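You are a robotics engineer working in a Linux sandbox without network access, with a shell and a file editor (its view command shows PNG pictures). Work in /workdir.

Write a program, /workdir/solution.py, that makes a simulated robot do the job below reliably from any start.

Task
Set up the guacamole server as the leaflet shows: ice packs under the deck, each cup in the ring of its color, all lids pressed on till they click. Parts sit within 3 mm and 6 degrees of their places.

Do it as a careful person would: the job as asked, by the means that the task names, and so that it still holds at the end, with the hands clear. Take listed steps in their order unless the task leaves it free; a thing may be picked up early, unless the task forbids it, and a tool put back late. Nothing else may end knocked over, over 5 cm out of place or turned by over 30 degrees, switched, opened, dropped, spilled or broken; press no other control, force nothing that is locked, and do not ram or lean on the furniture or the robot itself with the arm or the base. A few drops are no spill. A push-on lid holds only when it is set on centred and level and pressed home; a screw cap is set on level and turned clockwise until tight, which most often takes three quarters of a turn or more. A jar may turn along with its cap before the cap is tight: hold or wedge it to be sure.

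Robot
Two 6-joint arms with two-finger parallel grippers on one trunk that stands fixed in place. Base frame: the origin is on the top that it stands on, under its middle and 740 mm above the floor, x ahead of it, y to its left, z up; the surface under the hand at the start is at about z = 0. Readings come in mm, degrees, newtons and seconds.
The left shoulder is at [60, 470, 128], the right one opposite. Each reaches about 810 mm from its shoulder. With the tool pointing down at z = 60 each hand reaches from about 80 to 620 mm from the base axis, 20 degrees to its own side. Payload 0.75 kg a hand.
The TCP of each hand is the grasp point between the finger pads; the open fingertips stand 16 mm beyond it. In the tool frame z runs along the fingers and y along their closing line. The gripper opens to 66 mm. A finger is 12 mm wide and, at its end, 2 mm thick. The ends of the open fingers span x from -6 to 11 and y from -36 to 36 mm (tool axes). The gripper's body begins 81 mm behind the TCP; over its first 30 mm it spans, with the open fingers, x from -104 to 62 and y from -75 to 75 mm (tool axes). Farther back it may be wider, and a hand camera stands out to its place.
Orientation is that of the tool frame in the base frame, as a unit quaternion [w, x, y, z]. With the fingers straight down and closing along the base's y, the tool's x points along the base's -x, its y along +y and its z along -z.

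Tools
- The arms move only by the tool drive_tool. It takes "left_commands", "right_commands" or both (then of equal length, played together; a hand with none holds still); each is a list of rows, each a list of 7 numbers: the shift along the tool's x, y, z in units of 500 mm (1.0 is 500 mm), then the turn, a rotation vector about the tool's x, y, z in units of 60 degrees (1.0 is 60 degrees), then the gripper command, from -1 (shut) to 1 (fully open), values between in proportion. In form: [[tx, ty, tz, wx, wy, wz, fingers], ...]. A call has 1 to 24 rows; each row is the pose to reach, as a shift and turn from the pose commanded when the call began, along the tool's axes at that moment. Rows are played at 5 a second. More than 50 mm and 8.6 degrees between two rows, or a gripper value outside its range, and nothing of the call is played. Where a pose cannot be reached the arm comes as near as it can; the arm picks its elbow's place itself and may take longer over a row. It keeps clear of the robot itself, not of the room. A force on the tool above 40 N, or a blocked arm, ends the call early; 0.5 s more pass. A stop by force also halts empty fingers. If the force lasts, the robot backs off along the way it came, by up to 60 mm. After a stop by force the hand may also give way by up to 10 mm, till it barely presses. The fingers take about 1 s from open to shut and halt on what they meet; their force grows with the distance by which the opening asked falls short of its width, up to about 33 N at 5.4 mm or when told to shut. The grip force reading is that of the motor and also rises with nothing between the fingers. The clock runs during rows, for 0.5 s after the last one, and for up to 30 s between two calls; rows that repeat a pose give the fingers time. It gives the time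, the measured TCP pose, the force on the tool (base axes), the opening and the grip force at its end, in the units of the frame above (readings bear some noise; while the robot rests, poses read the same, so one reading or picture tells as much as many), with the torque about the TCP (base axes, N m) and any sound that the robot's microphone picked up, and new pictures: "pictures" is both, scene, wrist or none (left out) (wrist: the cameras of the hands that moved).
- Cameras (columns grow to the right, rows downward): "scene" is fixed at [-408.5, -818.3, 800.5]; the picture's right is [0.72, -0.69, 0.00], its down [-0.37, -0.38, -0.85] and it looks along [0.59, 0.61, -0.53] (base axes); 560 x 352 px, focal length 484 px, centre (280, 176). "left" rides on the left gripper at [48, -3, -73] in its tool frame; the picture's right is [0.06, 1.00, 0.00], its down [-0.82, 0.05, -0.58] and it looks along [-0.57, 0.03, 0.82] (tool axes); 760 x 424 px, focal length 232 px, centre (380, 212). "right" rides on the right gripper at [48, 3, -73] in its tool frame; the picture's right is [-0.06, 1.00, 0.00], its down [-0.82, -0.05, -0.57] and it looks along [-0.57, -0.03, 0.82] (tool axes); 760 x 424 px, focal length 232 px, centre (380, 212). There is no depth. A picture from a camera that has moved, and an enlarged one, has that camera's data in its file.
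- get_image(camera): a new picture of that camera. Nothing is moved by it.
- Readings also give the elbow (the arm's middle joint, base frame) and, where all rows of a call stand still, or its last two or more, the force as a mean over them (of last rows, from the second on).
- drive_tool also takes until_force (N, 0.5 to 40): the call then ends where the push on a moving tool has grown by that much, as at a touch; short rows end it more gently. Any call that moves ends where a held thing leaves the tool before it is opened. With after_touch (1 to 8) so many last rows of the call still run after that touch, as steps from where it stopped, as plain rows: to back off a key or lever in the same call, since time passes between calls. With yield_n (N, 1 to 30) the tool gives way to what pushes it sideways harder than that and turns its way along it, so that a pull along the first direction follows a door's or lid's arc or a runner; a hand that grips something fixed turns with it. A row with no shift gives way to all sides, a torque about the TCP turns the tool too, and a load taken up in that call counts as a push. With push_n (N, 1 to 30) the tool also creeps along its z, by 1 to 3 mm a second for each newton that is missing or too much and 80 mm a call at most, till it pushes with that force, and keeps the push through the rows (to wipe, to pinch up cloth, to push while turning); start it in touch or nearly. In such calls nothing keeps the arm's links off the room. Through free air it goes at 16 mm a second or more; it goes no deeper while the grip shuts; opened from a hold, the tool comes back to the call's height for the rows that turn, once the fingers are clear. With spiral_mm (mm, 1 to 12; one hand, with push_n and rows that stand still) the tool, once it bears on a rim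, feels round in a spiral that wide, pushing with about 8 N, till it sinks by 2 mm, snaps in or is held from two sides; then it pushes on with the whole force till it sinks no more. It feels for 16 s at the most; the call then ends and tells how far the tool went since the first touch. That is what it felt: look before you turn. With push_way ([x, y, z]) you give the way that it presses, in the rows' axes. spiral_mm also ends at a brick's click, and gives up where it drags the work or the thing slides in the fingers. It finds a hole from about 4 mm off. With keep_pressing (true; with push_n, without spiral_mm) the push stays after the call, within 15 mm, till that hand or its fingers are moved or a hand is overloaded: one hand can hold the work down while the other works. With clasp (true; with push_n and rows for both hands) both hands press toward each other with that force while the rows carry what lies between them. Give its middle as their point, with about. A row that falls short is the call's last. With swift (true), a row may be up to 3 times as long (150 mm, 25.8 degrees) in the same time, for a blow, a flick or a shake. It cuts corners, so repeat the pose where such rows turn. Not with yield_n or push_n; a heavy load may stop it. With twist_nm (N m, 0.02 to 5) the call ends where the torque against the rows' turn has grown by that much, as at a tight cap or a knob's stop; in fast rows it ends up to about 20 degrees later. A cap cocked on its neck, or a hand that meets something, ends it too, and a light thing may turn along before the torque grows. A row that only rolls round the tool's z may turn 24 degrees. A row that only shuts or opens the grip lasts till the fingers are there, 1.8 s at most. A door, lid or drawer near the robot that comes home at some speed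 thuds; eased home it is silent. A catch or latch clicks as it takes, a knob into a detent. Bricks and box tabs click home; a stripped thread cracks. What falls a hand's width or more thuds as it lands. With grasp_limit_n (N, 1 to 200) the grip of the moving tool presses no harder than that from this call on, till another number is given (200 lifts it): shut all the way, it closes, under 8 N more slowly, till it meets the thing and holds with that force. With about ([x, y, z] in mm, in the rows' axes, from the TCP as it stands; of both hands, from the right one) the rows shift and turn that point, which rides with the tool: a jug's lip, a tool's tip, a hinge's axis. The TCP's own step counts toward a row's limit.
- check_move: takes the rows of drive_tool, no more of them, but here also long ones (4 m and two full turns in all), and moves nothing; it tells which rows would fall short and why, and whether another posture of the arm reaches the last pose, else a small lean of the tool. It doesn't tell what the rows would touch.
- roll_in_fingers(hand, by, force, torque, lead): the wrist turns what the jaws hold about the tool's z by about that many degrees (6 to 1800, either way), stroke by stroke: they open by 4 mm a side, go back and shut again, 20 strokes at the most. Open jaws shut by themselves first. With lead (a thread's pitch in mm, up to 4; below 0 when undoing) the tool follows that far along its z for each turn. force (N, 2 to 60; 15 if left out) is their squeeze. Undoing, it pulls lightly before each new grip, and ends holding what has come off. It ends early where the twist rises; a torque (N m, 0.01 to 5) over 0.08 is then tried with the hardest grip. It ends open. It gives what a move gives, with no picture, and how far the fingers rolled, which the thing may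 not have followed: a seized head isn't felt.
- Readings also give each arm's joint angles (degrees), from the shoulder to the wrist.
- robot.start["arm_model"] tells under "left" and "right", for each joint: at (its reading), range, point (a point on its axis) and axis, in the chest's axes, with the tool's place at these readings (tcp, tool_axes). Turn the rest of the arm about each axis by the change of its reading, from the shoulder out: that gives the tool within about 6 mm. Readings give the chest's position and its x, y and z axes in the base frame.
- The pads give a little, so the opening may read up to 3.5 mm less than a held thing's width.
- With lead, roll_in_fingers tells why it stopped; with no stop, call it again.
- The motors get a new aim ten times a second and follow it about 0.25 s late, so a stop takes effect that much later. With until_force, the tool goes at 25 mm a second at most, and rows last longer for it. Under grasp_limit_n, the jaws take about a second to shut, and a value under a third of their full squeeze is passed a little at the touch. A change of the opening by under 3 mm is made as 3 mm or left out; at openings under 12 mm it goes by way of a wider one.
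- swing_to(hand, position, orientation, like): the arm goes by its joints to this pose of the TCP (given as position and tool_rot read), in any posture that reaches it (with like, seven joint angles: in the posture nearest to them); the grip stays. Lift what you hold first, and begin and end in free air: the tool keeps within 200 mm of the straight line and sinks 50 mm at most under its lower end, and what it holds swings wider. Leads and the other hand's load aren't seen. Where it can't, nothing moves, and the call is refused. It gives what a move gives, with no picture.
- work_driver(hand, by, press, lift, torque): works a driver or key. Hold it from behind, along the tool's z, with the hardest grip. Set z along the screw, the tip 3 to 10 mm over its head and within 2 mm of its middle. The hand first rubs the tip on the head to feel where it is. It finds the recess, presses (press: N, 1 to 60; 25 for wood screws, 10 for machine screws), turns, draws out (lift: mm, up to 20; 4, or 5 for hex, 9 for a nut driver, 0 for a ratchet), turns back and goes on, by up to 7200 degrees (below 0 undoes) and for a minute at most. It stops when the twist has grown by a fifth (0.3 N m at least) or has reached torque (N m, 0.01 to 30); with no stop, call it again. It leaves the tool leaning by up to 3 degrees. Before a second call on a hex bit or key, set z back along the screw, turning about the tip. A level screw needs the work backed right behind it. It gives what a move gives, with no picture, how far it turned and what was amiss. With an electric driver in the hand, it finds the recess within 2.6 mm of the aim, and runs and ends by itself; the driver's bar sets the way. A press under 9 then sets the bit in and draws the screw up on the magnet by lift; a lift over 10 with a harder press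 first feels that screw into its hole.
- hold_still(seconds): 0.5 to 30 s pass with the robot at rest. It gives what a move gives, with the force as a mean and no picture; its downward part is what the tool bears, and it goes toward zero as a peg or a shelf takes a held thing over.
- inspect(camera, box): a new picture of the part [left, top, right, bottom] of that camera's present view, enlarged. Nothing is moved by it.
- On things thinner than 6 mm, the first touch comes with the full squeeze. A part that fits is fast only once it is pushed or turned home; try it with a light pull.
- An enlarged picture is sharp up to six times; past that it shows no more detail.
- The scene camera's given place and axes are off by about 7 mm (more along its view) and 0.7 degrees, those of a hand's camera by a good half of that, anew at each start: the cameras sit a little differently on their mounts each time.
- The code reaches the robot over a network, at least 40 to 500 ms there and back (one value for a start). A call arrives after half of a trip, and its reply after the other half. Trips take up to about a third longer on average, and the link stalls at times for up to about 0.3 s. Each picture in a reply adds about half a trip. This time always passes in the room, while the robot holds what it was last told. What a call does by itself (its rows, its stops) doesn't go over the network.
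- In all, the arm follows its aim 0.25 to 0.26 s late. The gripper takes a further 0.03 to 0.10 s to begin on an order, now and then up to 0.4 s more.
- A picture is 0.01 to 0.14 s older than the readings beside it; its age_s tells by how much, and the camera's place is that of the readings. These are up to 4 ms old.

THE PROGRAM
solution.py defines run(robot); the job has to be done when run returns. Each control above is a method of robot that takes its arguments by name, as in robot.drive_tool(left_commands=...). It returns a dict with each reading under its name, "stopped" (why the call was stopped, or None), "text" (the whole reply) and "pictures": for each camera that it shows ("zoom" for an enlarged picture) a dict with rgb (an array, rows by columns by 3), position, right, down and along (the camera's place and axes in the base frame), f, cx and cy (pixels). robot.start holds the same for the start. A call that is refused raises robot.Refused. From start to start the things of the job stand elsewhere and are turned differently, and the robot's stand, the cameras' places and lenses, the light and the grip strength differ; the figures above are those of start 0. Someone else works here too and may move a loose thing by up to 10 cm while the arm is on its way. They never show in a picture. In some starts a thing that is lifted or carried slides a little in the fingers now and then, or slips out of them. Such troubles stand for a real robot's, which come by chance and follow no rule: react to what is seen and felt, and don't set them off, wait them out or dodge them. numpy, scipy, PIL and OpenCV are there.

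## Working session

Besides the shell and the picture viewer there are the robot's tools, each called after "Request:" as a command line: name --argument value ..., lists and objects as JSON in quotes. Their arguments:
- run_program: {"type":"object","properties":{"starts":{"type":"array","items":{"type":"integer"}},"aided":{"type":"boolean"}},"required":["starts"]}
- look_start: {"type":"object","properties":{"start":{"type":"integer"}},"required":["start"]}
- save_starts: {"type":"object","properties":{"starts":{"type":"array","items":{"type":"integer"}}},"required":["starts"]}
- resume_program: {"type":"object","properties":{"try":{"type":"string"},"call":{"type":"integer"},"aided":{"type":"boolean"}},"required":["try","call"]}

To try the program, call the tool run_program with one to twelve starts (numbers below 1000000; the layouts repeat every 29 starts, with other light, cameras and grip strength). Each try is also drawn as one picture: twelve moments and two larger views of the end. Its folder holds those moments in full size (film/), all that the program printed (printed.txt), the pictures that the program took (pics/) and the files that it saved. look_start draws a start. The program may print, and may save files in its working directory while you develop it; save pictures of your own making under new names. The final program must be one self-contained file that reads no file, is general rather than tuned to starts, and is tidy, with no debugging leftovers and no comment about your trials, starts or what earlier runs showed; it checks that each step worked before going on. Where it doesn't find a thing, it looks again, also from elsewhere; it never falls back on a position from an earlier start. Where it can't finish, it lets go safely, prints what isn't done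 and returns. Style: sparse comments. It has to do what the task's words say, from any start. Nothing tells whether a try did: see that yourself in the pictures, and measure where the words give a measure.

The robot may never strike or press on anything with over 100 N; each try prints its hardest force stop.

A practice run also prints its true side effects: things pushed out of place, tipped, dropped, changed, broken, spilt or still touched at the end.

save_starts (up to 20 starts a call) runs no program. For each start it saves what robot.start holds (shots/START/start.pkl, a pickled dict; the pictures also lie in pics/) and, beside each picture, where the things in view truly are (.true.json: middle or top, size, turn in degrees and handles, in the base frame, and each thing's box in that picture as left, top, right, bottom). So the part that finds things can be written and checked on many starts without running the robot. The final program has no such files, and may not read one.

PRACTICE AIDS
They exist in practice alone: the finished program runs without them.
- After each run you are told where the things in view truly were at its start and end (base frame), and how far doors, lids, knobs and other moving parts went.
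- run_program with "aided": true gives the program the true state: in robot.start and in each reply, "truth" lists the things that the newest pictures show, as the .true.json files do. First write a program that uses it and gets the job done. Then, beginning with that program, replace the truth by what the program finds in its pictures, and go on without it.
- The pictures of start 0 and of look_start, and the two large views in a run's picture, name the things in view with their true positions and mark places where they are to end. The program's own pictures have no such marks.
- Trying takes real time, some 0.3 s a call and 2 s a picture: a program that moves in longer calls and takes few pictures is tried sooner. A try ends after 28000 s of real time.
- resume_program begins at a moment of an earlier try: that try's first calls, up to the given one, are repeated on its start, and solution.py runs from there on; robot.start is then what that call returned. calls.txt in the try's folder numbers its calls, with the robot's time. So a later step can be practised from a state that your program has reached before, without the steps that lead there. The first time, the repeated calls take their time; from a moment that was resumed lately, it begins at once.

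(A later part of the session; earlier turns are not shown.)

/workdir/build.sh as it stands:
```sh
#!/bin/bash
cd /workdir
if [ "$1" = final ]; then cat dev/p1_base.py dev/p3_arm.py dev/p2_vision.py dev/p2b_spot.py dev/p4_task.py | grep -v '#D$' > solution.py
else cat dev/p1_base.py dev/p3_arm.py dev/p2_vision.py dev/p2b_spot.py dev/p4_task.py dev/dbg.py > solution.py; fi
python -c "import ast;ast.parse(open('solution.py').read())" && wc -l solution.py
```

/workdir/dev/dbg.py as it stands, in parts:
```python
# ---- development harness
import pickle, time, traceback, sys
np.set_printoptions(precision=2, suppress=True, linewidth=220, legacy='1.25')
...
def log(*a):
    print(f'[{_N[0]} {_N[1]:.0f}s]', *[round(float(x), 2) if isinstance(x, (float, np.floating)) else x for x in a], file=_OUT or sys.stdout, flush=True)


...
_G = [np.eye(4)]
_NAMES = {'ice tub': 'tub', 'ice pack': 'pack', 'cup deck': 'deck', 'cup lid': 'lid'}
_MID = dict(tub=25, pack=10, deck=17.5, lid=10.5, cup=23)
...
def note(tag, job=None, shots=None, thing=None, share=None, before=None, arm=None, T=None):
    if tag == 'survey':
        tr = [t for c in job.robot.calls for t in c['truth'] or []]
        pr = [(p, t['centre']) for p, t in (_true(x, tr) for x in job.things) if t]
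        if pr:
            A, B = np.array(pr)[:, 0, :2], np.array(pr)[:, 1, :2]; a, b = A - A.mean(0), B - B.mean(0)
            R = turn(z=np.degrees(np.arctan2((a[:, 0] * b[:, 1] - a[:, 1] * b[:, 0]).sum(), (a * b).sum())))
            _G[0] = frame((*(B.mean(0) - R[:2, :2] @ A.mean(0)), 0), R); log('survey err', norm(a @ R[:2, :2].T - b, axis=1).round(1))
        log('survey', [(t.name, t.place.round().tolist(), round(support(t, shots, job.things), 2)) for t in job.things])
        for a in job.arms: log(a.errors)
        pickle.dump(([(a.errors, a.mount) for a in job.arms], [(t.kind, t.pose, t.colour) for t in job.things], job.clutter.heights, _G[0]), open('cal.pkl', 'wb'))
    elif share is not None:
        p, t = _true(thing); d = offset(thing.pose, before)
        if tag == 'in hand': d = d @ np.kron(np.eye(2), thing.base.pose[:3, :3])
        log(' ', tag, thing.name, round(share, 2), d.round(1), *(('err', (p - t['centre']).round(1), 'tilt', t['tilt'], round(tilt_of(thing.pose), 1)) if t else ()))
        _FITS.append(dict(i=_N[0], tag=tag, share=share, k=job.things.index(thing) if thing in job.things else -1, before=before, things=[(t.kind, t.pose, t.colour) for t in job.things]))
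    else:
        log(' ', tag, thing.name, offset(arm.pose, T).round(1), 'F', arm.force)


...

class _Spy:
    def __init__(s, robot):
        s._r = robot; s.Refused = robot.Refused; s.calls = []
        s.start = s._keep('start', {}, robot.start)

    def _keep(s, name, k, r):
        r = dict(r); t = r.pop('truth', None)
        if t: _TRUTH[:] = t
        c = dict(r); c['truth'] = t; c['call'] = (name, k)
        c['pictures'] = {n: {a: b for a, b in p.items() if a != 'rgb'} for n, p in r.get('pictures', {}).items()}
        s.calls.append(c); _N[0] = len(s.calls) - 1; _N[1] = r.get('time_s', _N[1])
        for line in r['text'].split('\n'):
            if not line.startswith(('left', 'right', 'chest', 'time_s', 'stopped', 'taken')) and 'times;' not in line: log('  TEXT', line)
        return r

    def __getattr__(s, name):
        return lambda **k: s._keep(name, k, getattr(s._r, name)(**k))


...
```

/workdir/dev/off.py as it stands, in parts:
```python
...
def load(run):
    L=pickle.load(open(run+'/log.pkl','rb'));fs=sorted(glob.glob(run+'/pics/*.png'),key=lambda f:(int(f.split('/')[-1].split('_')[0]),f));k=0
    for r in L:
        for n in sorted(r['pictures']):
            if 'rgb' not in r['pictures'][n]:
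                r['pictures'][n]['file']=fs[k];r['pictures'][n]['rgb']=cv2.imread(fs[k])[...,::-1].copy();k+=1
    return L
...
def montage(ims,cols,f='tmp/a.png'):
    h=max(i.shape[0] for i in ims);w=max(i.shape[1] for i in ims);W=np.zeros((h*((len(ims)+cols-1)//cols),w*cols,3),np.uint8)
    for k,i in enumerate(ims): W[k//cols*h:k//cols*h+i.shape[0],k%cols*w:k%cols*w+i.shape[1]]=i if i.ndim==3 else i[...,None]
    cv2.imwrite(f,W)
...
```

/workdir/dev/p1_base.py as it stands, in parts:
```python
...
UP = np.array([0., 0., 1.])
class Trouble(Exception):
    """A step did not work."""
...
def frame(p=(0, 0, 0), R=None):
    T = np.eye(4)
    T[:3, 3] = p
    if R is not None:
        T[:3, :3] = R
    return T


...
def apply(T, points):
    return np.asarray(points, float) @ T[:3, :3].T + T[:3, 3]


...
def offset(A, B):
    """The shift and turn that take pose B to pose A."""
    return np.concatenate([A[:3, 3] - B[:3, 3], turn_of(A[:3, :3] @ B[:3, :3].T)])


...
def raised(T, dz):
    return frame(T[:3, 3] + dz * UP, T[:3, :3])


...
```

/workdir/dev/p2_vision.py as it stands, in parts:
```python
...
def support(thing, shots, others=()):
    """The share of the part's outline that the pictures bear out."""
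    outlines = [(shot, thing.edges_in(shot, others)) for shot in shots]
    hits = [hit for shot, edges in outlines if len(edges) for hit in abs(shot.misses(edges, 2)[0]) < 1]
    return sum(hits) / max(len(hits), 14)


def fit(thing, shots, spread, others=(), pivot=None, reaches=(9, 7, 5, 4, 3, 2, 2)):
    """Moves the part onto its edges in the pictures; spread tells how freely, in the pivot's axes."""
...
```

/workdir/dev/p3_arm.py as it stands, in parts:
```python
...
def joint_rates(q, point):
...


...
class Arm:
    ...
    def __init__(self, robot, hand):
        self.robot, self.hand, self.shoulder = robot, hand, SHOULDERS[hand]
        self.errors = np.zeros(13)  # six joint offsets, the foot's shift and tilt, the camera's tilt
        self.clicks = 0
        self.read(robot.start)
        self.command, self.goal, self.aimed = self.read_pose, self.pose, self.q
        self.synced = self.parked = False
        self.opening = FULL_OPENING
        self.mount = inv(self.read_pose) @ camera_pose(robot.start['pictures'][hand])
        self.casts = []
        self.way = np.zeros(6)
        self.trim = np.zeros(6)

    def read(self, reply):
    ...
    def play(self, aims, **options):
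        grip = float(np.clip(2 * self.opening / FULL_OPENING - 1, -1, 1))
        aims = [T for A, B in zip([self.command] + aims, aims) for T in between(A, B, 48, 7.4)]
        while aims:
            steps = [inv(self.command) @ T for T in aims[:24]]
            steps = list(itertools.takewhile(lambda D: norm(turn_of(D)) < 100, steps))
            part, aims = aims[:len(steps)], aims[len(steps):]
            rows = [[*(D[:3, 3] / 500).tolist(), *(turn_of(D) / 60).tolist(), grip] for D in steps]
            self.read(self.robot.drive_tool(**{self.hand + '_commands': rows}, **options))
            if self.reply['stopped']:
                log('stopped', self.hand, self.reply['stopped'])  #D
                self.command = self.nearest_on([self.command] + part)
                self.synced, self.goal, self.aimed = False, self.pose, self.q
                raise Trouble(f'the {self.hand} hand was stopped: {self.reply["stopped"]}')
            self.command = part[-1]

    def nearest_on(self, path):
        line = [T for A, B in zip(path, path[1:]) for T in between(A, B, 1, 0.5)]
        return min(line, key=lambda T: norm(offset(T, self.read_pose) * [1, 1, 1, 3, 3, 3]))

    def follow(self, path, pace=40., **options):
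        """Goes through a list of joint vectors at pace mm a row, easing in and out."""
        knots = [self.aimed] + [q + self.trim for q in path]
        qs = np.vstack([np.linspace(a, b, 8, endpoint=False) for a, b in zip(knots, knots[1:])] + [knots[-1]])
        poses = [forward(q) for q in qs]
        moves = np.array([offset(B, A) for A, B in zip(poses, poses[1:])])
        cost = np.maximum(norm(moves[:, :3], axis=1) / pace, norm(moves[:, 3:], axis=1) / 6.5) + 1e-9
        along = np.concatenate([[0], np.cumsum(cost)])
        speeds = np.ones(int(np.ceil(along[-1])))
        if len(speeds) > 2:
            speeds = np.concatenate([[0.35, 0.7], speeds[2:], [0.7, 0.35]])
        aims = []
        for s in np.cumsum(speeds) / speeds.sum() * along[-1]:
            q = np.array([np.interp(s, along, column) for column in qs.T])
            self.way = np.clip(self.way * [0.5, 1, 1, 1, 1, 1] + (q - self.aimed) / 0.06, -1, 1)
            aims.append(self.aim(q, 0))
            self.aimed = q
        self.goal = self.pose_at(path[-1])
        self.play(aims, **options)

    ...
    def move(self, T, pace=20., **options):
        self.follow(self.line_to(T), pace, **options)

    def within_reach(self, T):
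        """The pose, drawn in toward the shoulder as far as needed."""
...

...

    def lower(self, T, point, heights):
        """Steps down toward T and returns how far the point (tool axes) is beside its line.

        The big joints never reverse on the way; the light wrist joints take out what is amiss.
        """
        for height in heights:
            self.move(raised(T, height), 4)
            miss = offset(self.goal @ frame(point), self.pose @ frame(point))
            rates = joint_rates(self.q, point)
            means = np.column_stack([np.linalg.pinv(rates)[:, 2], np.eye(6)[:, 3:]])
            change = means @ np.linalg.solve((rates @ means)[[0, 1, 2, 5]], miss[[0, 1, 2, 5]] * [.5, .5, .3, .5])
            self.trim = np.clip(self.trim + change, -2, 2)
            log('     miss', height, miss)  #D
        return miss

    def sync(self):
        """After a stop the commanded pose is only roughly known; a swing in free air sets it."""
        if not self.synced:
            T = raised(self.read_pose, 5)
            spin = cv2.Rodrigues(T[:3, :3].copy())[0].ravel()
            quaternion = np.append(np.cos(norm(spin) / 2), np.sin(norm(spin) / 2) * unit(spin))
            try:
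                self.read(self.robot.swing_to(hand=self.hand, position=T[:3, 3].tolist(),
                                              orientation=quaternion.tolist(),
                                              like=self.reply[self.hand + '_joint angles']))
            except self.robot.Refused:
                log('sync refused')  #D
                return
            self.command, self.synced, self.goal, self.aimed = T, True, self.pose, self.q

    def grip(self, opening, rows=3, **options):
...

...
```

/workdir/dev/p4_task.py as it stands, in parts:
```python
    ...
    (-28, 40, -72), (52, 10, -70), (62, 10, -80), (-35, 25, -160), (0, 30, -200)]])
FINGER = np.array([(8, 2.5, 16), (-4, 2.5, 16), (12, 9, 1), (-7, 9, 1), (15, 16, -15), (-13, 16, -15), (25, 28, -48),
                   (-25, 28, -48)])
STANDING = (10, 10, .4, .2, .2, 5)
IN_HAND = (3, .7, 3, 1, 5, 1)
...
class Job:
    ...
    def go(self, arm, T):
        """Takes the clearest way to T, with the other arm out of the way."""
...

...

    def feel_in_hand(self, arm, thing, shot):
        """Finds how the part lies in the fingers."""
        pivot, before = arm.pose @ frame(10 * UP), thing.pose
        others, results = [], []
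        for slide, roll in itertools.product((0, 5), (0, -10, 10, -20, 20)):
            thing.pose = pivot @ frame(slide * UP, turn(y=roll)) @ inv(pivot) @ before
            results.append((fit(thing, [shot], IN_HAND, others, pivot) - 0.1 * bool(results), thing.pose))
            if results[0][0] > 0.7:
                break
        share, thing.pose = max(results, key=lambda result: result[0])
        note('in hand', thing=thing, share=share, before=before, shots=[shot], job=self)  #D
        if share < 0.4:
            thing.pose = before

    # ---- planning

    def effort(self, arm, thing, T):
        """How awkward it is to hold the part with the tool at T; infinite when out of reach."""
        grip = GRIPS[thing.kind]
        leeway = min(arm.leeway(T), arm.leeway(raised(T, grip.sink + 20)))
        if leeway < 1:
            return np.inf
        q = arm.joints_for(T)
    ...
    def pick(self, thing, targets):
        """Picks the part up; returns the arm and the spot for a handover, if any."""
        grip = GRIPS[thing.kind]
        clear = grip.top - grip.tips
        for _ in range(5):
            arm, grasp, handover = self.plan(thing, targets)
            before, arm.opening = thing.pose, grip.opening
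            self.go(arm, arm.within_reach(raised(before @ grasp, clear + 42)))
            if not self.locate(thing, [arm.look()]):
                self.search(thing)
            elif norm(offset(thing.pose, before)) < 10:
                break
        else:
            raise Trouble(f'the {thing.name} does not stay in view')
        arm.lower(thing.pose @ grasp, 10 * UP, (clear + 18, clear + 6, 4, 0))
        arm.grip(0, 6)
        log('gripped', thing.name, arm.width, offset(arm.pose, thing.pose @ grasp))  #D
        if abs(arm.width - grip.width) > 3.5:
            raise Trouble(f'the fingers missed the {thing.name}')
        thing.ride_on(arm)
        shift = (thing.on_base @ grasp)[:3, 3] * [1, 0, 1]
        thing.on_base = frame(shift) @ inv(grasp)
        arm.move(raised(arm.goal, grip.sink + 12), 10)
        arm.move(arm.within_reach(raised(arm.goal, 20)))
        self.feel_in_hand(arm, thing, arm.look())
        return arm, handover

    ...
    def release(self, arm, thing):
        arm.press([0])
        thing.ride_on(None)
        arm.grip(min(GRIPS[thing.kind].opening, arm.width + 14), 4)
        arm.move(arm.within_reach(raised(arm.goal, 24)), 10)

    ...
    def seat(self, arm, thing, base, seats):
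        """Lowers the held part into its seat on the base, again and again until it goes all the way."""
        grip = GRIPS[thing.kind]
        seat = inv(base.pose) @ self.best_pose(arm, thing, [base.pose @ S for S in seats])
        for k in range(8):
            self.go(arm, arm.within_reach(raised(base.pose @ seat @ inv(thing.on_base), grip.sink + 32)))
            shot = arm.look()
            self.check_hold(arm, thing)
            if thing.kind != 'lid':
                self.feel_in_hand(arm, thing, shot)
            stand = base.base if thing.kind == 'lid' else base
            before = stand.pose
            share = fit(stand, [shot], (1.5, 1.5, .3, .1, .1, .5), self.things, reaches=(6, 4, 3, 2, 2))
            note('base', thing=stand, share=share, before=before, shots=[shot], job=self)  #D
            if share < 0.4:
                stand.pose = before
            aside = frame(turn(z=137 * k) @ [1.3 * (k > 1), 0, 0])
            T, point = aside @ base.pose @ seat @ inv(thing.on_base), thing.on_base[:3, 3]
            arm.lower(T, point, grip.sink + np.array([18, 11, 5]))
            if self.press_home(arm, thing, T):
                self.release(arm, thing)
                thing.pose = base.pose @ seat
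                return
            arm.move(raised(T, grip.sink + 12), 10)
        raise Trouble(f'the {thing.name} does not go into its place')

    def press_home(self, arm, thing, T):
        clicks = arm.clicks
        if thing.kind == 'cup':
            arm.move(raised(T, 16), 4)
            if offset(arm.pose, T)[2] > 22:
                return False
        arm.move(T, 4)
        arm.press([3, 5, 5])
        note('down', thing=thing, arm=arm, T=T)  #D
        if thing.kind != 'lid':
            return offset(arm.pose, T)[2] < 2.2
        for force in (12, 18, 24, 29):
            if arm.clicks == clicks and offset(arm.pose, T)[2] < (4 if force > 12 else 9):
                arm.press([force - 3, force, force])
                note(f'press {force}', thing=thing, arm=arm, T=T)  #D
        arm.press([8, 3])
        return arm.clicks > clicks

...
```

View /workdir/start0/pics/000_scene.png

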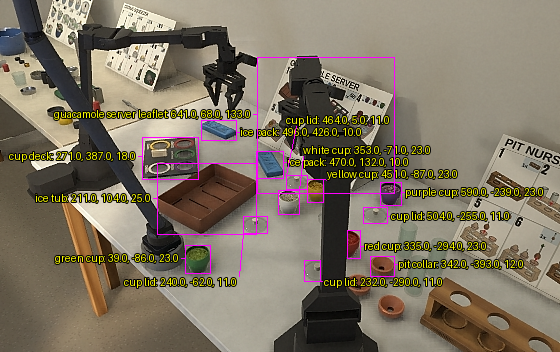

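```bash
cd /workdir && rm -f tmp/a.png && cat > tmp/t5.py <<'E'
exec(open('dev/off.py').read())
ims=[cv2.imread(f'runs/018_start1/pics/{n}.png') for n in ['066_left','069_left','078_left','081_left','090_left','120_right']]
montage(ims,2)
L=load('runs/018_start1')
for i,r in enumerate(L):
    if i>52 and r.get('truth'):
        for t in r['truth']:
            if t['name'] in('ice pack','ice tub') and t['centre'][1]<300: print(i,t['name'],t['centre'],t['yaw'],t['tilt'],t['foot_top_z'])
E
python tmp/t5.py
```

```text
53 ice tub [310.0, 39.0, 25.0] -89.0 0 [0.0, 50.0]
53 ice pack [454.0, 216.0, 10.0] -3.0 0 [0.0, 20.0]
54 ice tub [310.0, 39.0, 25.0] -89.0 0 [0.0, 50.0]
54 ice pack [454.0, 216.0, 10.0] -3.0 0 [0.0, 20.0]
55 ice tub [310.0, 39.0, 25.0] -89.0 0 [0.0, 50.0]
55 ice pack [454.0, 216.0, 10.0] -3.0 0 [0.0, 20.0]
56 ice tub [310.0, 39.0, 25.0] -89.0 0 [0.0, 50.0]
56 ice pack [454.0, 216.0, 10.0] -3.0 0 [0.0, 20.0]
57 ice tub [310.0, 39.0, 25.0] -89.0 0 [0.0, 50.0]
57 ice pack [454.0, 216.0, 10.0] -3.0 0 [0.0, 20.0]
58 ice tub [310.0, 39.0, 25.0] -89.0 0 [0.0, 50.0]
58 ice pack [454.0, 216.0, 10.0] -3.0 0 [0.0, 20.0]
59 ice tub [310.0, 39.0, 25.0] -89.0 0 [0.0, 50.0]
59 ice pack [454.0, 216.0, 21.0] -3.0 1 [11.0, 32.0]
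60 ice tub [310.0, 39.0, 25.0] -89.0 0 [0.0, 50.0]
60 ice pack [453.0, 217.0, 42.0] -3.0 1 [32.0, 53.0]
61 ice tub [310.0, 39.0, 25.0] -89.0 0 [0.0, 50.0]
61 ice pack [453.0, 217.0, 43.0] -3.0 1 [32.0, 53.0]
62 ice tub [310.0, 39.0, 25.0] -89.0 0 [0.0, 50.0]
62 ice pack [311.0, -16.0, 53.0] -89.0 0 [43.0, 63.0]
63 ice tub [310.0, 39.0, 25.0] -89.0 0 [0.0, 50.0]
63 ice pack [311.0, -16.0, 53.0] -89.0 0 [42.0, 63.0]
64 ice tub [310.0, 39.0, 25.0] -89.0 0 [0.0, 50.0]
64 ice pack [314.0, -15.0, 39.0] -89.0 0 [29.0, 49.0]
65 ice tub [310.0, 39.0, 25.0] -89.0 0 [0.0, 50.0]
65 ice pack [315.0, -15.0, 33.0] -89.0 0 [22.0, 43.0]
66 ice tub [310.0, 39.0, 25.0] -89.0 0 [0.0, 50.0]
66 ice pack [314.0, -16.0, 26.0] -89.0 0 [15.0, 36.0]
67 ice tub [310.0, 39.0, 25.0] -89.0 0 [0.0, 50.0]
67 ice pack [314.0, -17.0, 19.0] -89.0 3 [6.0, 32.0]
68 ice tub [310.0, 39.0, 25.0] -89.0 0 [0.0, 50.0]
68 ice pack [314.0, -17.0, 19.0] -89.0 3 [6.0, 32.0]
69 ice tub [310.0, 39.0, 25.0] -89.0 0 [0.0, 50.0]
69 ice pack [312.0, -15.0, 27.0] -89.0 2 [15.0, 40.0]
70 ice tub [310.0, 39.0, 25.0] -89.0 0 [0.0, 50.0]
70 ice pack [314.0, -16.0, 51.0] -89.0 3 [38.0, 65.0]
71 ice tub [310.0, 39.0, 25.0] -89.0 0 [0.0, 50.0]
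71 ice pack [314.0, -15.0, 50.0] -89.0 3 [37.0, 63.0]
72 ice tub [310.0, 39.0, 25.0] -89.0 0 [0.0, 50.0]
72 ice pack [307.0, -16.0, 42.0] -88.0 6 [26.0, 59.0]
73 ice tub [310.0, 39.0, 25.0] -89.0 0 [0.0, 50.0]
73 ice pack [306.0, -17.0, 36.0] -88.0 6 [19.0, 53.0]
74 ice tub [310.0, 39.0, 25.0] -89.0 0 [0.0, 50.0]
74 ice pack [306.0, -17.0, 31.0] -88.0 6 [14.0, 48.0]
75 ice tub [310.0, 39.0, 25.0] -89.0 0 [0.0, 50.0]
75 ice pack [306.0, -18.0, 23.0] -88.0 6 [6.0, 40.0]
76 ice tub [310.0, 39.0, 25.0] -89.0 0 [0.0, 50.0]
76 ice pack [307.0, -17.0, 19.0] -88.0 3 [6.0, 32.0]
77 ice tub [310.0, 39.0, 25.0] -89.0 0 [0.0, 50.0]
77 ice pack [307.0, -17.0, 19.0] -88.0 3 [6.0, 33.0]
78 ice tub [310.0, 39.0, 25.0] -89.0 0 [0.0, 50.0]
78 ice pack [307.0, -17.0, 19.0] -88.0 3 [6.0, 32.0]
79 ice tub [310.0, 39.0, 25.0] -89.0 0 [0.0, 50.0]
79 ice pack [307.0, -17.0, 19.0] -88.0 3 [6.0, 32.0]
80 ice tub [310.0, 39.0, 25.0] -89.0 0 [0.0, 50.0]
80 ice pack [307.0, -17.0, 19.0] -88.0 3 [6.0, 32.0]
81 ice tub [310.0, 39.0, 25.0] -89.0 0 [0.0, 50.0]
81 ice pack [307.0, -17.0, 19.0] -88.0 3 [6.0, 32.0]
82 ice tub [310.0, 39.0, 25.0] -89.0 0 [0.0, 50.0]
82 ice pack [307.0, -17.0, 19.0] -88.0 3 [6.0, 32.0]
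83 ice tub [310.0, 39.0, 25.0] -89.0 0 [0.0, 50.0]
83 ice pack [307.0, -17.0, 19.0] -88.0 3 [6.0, 32.0]
84 ice tub [310.0, 39.0, 25.0] -89.0 0 [0.0, 50.0]
84 ice pack [307.0, -17.0, 19.0] -88.0 3 [6.0, 32.0]
85 ice tub [310.0, 39.0, 25.0] -89.0 0 [0.0, 50.0]
85 ice pack [307.0, -17.0, 19.0] -88.0 3 [6.0, 32.0]
86 ice tub [310.0, 39.0, 25.0] -89.0 0 [0.0, 50.0]
86 ice pack [307.0, -17.0, 19.0] -88.0 3 [6.0, 32.0]
87 ice tub [310.0, 39.0, 25.0] -89.0 0 [0.0, 50.0]
87 ice pack [307.0, -17.0, 19.0] -88.0 3 [6.0, 32.0]
88 ice tub [310.0, 39.0, 25.0] -89.0 0 [0.0, 50.0]
88 ice pack [307.0, -17.0, 19.0] -88.0 3 [6.0, 32.0]
89 ice tub [310.0, 39.0, 25.0] -89.0 0 [0.0, 50.0]
89 ice pack [307.0, -17.0, 19.0] -88.0 3 [6.0, 32.0]
90 ice tub [310.0, 39.0, 25.0] -89.0 0 [0.0, 50.0]
90 ice pack [307.0, -17.0, 19.0] -88.0 3 [6.0, 32.0]
91 ice tub [310.0, 39.0, 25.0] -89.0 0 [0.0, 50.0]
91 ice pack [308.0, -17.0, 30.0] -88.0 3 [17.0, 44.0]
92 ice tub [310.0, 39.0, 25.0] -89.0 0 [0.0, 50.0]
92 ice pack [309.0, -17.0, 50.0] -88.0 3 [37.0, 63.0]
93 ice tub [310.0, 39.0, 25.0] -89.0 0 [0.0, 50.0]
93 ice pack [309.0, -17.0, 51.0] -88.0 2 [38.0, 64.0]
94 ice tub [310.0, 39.0, 25.0] -89.0 0 [0.0, 50.0]
94 ice pack [299.0, -17.0, 162.0] 4.0 20 [130.0, 194.0]
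95 ice tub [310.0, 39.0, 25.0] -89.0 0 [0.0, 50.0]
95 ice pack [292.0, -16.0, 57.0] 91.0 3 [44.0, 70.0]
96 ice tub [310.0, 39.0, 25.0] -89.0 0 [0.0, 50.0]
96 ice pack [292.0, -16.0, 57.0] 91.0 3 [43.0, 70.0]
97 ice tub [310.0, 39.0, 25.0] -89.0 0 [0.0, 50.0]
97 ice pack [292.0, -16.0, 45.0] 92.0 14 [19.0, 71.0]
98 ice tub [310.0, 39.0, 25.0] -89.0 0 [0.0, 50.0]
98 ice pack [292.0, -16.0, 38.0] 91.0 20 [6.0, 71.0]
99 ice tub [310.0, 39.0, 25.0] -89.0 0 [0.0, 50.0]
99 ice pack [294.0, -16.0, 38.0] 91.0 20 [6.0, 70.0]
100 ice tub [310.0, 39.0, 25.0] -89.0 0 [0.0, 50.0]
100 ice pack [295.0, -15.0, 38.0] 91.0 20 [6.0, 69.0]
101 ice tub [310.0, 39.0, 25.0] -89.0 0 [0.0, 50.0]
101 ice pack [295.0, -15.0, 38.0] 91.0 20 [6.0, 69.0]
102 ice tub [310.0, 39.0, 25.0] -89.0 0 [0.0, 50.0]
102 ice pack [293.0, -17.0, 38.0] 91.0 20 [6.0, 70.0]
103 ice tub [310.0, 39.0, 25.0] -89.0 0 [0.0, 50.0]
103 ice pack [290.0, -17.0, 56.0] 91.0 20 [23.0, 88.0]
104 ice tub [310.0, 39.0, 25.0] -89.0 0 [0.0, 50.0]
104 ice pack [290.0, -17.0, 55.0] 91.0 20 [23.0, 87.0]
105 ice tub [310.0, 39.0, 25.0] -89.0 0 [0.0, 50.0]
105 ice pack [291.0, -16.0, 43.0] 92.0 16 [15.0, 71.0]
106 ice tub [310.0, 39.0, 25.0] -89.0 0 [0.0, 50.0]
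106 ice pack [291.0, -15.0, 42.0] 93.0 17 [14.0, 71.0]
107 ice tub [310.0, 39.0, 25.0] -89.0 0 [0.0, 50.0]
107 ice pack [292.0, -14.0, 43.0] 93.0 17 [15.0, 71.0]
108 ice tub [310.0, 39.0, 25.0] -89.0 0 [0.0, 50.0]
108 ice pack [292.0, -13.0, 43.0] 94.0 16 [15.0, 71.0]
109 ice tub [310.0, 39.0, 25.0] -89.0 0 [0.0, 50.0]
109 ice pack [293.0, -10.0, 75.0] 94.0 16 [48.0, 102.0]
110 ice tub [310.0, 39.0, 25.0] -89.0 0 [0.0, 50.0]
110 ice pack [292.0, -11.0, 74.0] 94.0 16 [46.0, 102.0]
111 ice tub [310.0, 39.0, 25.0] -89.0 0 [0.0, 50.0]
111 ice pack [129.0, -299.0, 36.0] 61.0 18 [7.0, 66.0]
112 ice tub [310.0, 39.0, 25.0] -89.0 0 [0.0, 50.0]
112 ice pack [130.0, -298.0, 27.0] 62.0 16 [0.0, 55.0]
113 ice tub [310.0, 39.0, 25.0] -89.0 0 [0.0, 50.0]
113 ice pack [216.0, -402.0, 198.0] -33.0 49 [139.0, 257.0]
114 ice tub [310.0, 39.0, 25.0] -89.0 0 [0.0, 50.0]
114 ice pack [278.0, -470.0, 250.0] -89.0 70 [185.0, 314.0]
```

View /workdir/tmp/a.png

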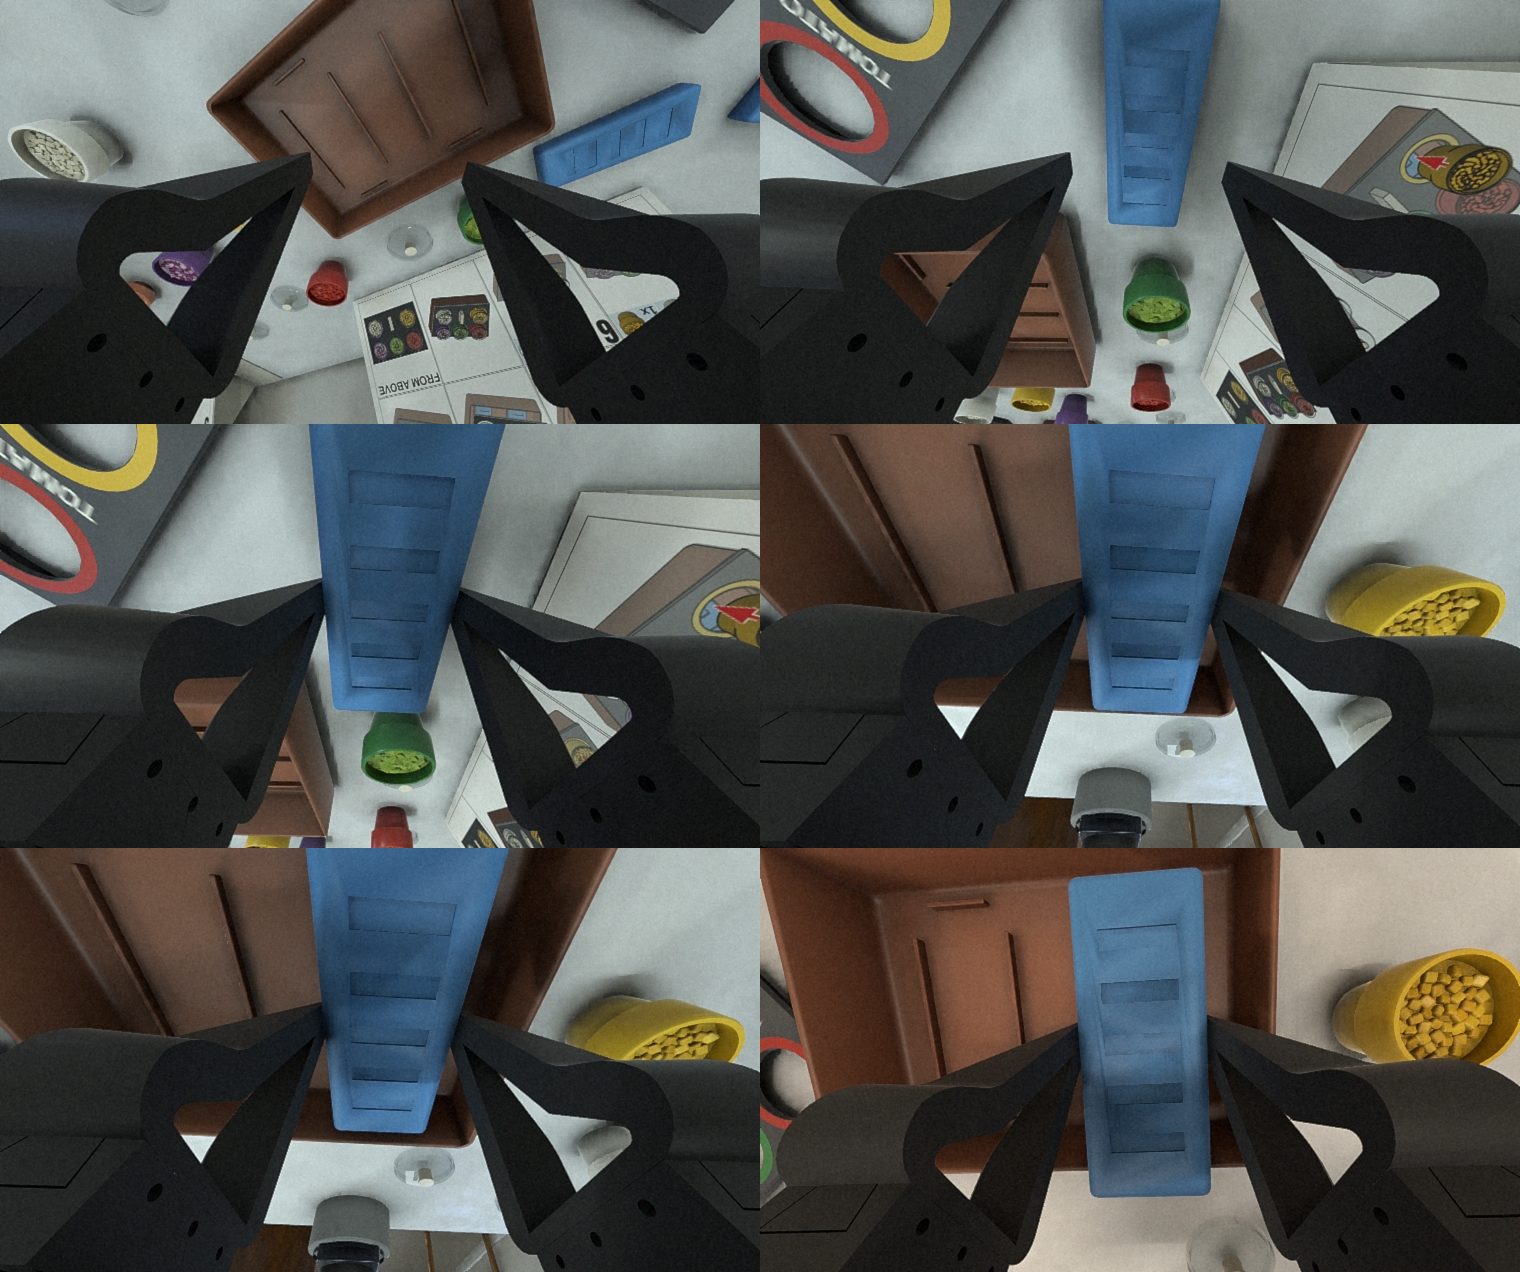

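```bash
cd /workdir && python - <<'E'
import re
def sub(f,a,b):
    s=open(f).read(); assert s.count(a)==1,(f,a,s.count(a)); open(f,'w').write(s.replace(a,b))
open('dev/ed.py','w').write('''def sub(f,a,b):
    f='/workdir/dev/'+{'1':'p1_base','2':'p2_vision','s':'p2b_spot','3':'p3_arm','4':'p4_task','d':'dbg'}[f]+'.py'
    s=open(f).read(); assert s.count(a)==1,(f,a,s.count(a)); open(f,'w').write(s.replace(a,b))
def swap(f,a,z,b):
    f='/workdir/dev/'+{'1':'p1_base','2':'p2_vision','s':'p2b_spot','3':'p3_arm','4':'p4_task','d':'dbg'}[f]+'.py'
    s=open(f).read(); assert s.count(a)==1,(f,a,s.count(a)); i=s.index(a); j=s.index(z,i+1) if z else len(s); open(f,'w').write(s[:i]+b+s[j:])
''')
exec(open('dev/ed.py').read())
sub('3',"""                self.command = self.nearest_on([self.command] + part)
                self.synced, self.goal, self.aimed = False, self.pose, self.q
""","""                self.command, self.goal, self.aimed = self.read_pose, self.pose, self.q
                self.synced, self.trim = False, np.zeros(6)
""")
swap('3',"    def nearest_on","    def follow","")
swap('3',"    def lower(","    def sync",'''    def lower(self, T, point, heights):
        """Steps down toward T, keeping the point (tool axes) on its line; tells whether the way was free.

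        The big joints never reverse on the way; the light wrist joints take out what is amiss.
        """
        for height in heights:
            self.move(raised(T, height), 4)
            miss = offset(self.goal @ frame(point), self.pose @ frame(point))
            log('     miss', height, miss, self.force)  #D
            if miss[2] < -4.5:
                return False
            rates = joint_rates(self.q, point)
            means = np.column_stack([np.linalg.pinv(rates)[:, 2], np.eye(6)[:, 3:]])
            change = means @ np.linalg.solve((rates @ means)[[0, 1, 2, 5]], miss[[0, 1, 2, 5]] * [.5, .5, .3, .5])
            self.trim = np.clip(self.trim + change, -2, 2)
        return True

''')
sub('4',"""FINGER = np.array([(8, 2.5, 16), (-4, 2.5, 16), (12, 9, 1), (-7, 9, 1), (15, 16, -15), (-13, 16, -15), (25, 28, -48),
                   (-25, 28, -48)])
""","""FINGER = np.vstack([np.linspace((8, 2.5, 16), (23, 29, -48), 9), np.linspace((-4, 2.5, 16), (-25, 24, -48), 9)])
""")
swap('4',"    def feel_in_hand","    # ---- planning",'''    def feel_in_hand(self, arm, thing, shot):
        """Finds how the part lies in the fingers."""
        pivot, before = arm.pose @ frame(10 * UP), thing.pose
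        log('   still', support(thing, [shot]))  #D
        share = fit(thing, [shot], IN_HAND, [], pivot)
        note('in hand', thing=thing, share=share, before=before, shots=[shot], job=self)  #D
        if share < 0.4 or thing.kind == 'pack' and norm(offset(thing.pose, before)) < 3.5:
            thing.pose = before

''')
sub('4',"""            self.go(arm, arm.within_reach(raised(before @ grasp, clear + 42)))
""","""            back = frame((20 * (thing.kind == 'pack'), 0, 0))
            self.go(arm, arm.within_reach(raised(before @ grasp @ back, clear + 42)))
""")
sub('4',"""        arm.lower(thing.pose @ grasp, 10 * UP, (clear + 18, clear + 6, 4, 0))
""","""        arm.move(arm.within_reach(raised(thing.pose @ grasp, clear + 36)))
        if not arm.lower(thing.pose @ grasp, 10 * UP, (clear + 18, clear + 6, 4, 0)):
            raise Trouble(f'the fingers met something above the {thing.name}')
""")
sub('4',"""            arm.lower(T, point, grip.sink + np.array([18, 11, 5]))
            if self.press_home(arm, thing, T):
""","""            if arm.lower(T, point, grip.sink + np.array([18, 11, 5])) and self.press_home(arm, thing, T):
""")
sub('4',"""            return offset(arm.pose, T)[2] < 2.2
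""","""            return offset(arm.pose, T)[2] < (7 if thing.kind == 'pack' else 4)
""")
sub('4',"arm.width + 14), 4)","arm.width + 10), 4)")
sub('d',"""        for line in r['text']""","""        _watch(r, t)
        for line in r['text']""")
sub('d',"""class _Spy:""","""_JOB = []
_SEEN = {}


def _watch(r, tr):
    if not _JOB or not tr: return
    job = _JOB[0]
    for thing in job.things:
        if thing.base in job.arms:
            a = copy.copy(thing.base); a.read(r)
            p = apply(_G[0] @ a.pose @ thing.on_base, _MID[thing.kind] * UP)
            c = [t for t in tr if _NAMES.get(t['name'], t['name']) == thing.name]
            if not c: continue
            t = min(c, key=lambda t: norm(t['centre'] - p))
            now = apply(inv(_G[0] @ a.pose), t['centre'])
            if thing not in _SEEN or norm(now - _SEEN[thing]) > 2.5:
                log('   TRUE in hand' if thing not in _SEEN else '   TRUE SLIDE', thing.name, now.round(1), 'tilt', t['tilt'], t['centre'], 'w', a.width); _SEEN[thing] = now
        else:
            _SEEN.pop(thing, None)


class _Spy:""")
sub('d',"import pickle, time, traceback, sys","import pickle, time, traceback, sys, copy")
sub('d',"""    if tag == 'survey':
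""","""    if tag == 'survey':
        _JOB[:] = [job]
""")
sub('d',"'stopped', 'taken'))","'stopped', 'taken', 'stops so far'))")
E
./build.sh
```

```text
1257 solution.py
```

Request:
run_program --starts '[1]' --aided true

```text
start 1: the program ran to its end; ended at 787 s after 500 calls; force stops 0; side effects: none; picture: runs/019_start1/film.png
truly, at the start (base frame, mm): ice tub middle [310.0, 39.0, 25.0], turned -89.0 degrees; ice pack middle [508.0, 390.0, 10.0], turned 146.0 degrees; ice pack middle [454.0, 216.0, 10.0], turned -3.0 degrees; cup deck middle [257.0, 319.0, 18.0], turned 130.0 degrees; green cup middle [465.0, 78.0, 23.0], turned -112.0 degrees; red cup middle [469.0, -149.0, 23.0], turned -3.0 degrees; purple cup middle [335.0, -283.0, 23.0], turned -99.0 degrees; yellow cup middle [299.0, -158.0, 23.0], turned 25.0 degrees; white cup middle [185.0, -234.0, 23.0], turned -13.0 degrees; cup lid middle [127.0, -73.0, 11.0], turned -78.0 degrees; cup lid middle [523.0, -385.0, 11.0], turned 38.0 degrees; cup lid middle [64.0, -209.0, 11.0], turned 49.0 degrees; cup lid middle [479.0, -20.0, 11.0], turned -80.0 degrees; cup lid middle [488.0, -252.0, 11.0], turned -48.0 degrees; guacamole server leaflet middle [641.0, 47.0, 133.0], turned -89.0 degrees; pit collar middle [342.0, -443.0, 12.0], turned -90.0 degrees
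truly, at the end (base frame, mm): ice tub middle [310.0, 39.0, 25.0], turned -89.0 degrees; cup deck middle [310.0, 39.0, 61.0], turned -89.0 degrees; green cup middle [356.0, 40.0, 51.0], turned -172.0 degrees; red cup middle [354.0, 112.0, 54.0], turned 33.0 degrees; purple cup middle [358.0, -32.0, 51.0], turned -65.0 degrees; yellow cup middle [275.0, 110.0, 51.0], turned 28.0 degrees; white cup middle [279.0, -33.0, 51.0], turned -41.0 degrees; cup lid middle [275.0, 110.0, 78.0], turned -60.0 degrees; cup lid middle [279.0, -33.0, 78.0], turned 82.0 degrees; cup lid middle [358.0, -32.0, 78.0], turned 36.0 degrees; cup lid middle [353.0, 112.0, 81.0], turned -48.0 degrees; cup lid middle [356.0, 40.0, 78.0], turned -17.0 degrees; tall glass middle [342.0, -530.0, 45.0], turned -90.0 degrees; pit collar middle [254.0, -443.0, 12.0], turned -90.0 degrees; pit collar middle [254.0, -530.0, 12.0], turned -90.0 degrees; pit collar middle [342.0, -443.0, 12.0], turned -90.0 degrees
The server is set up.
```

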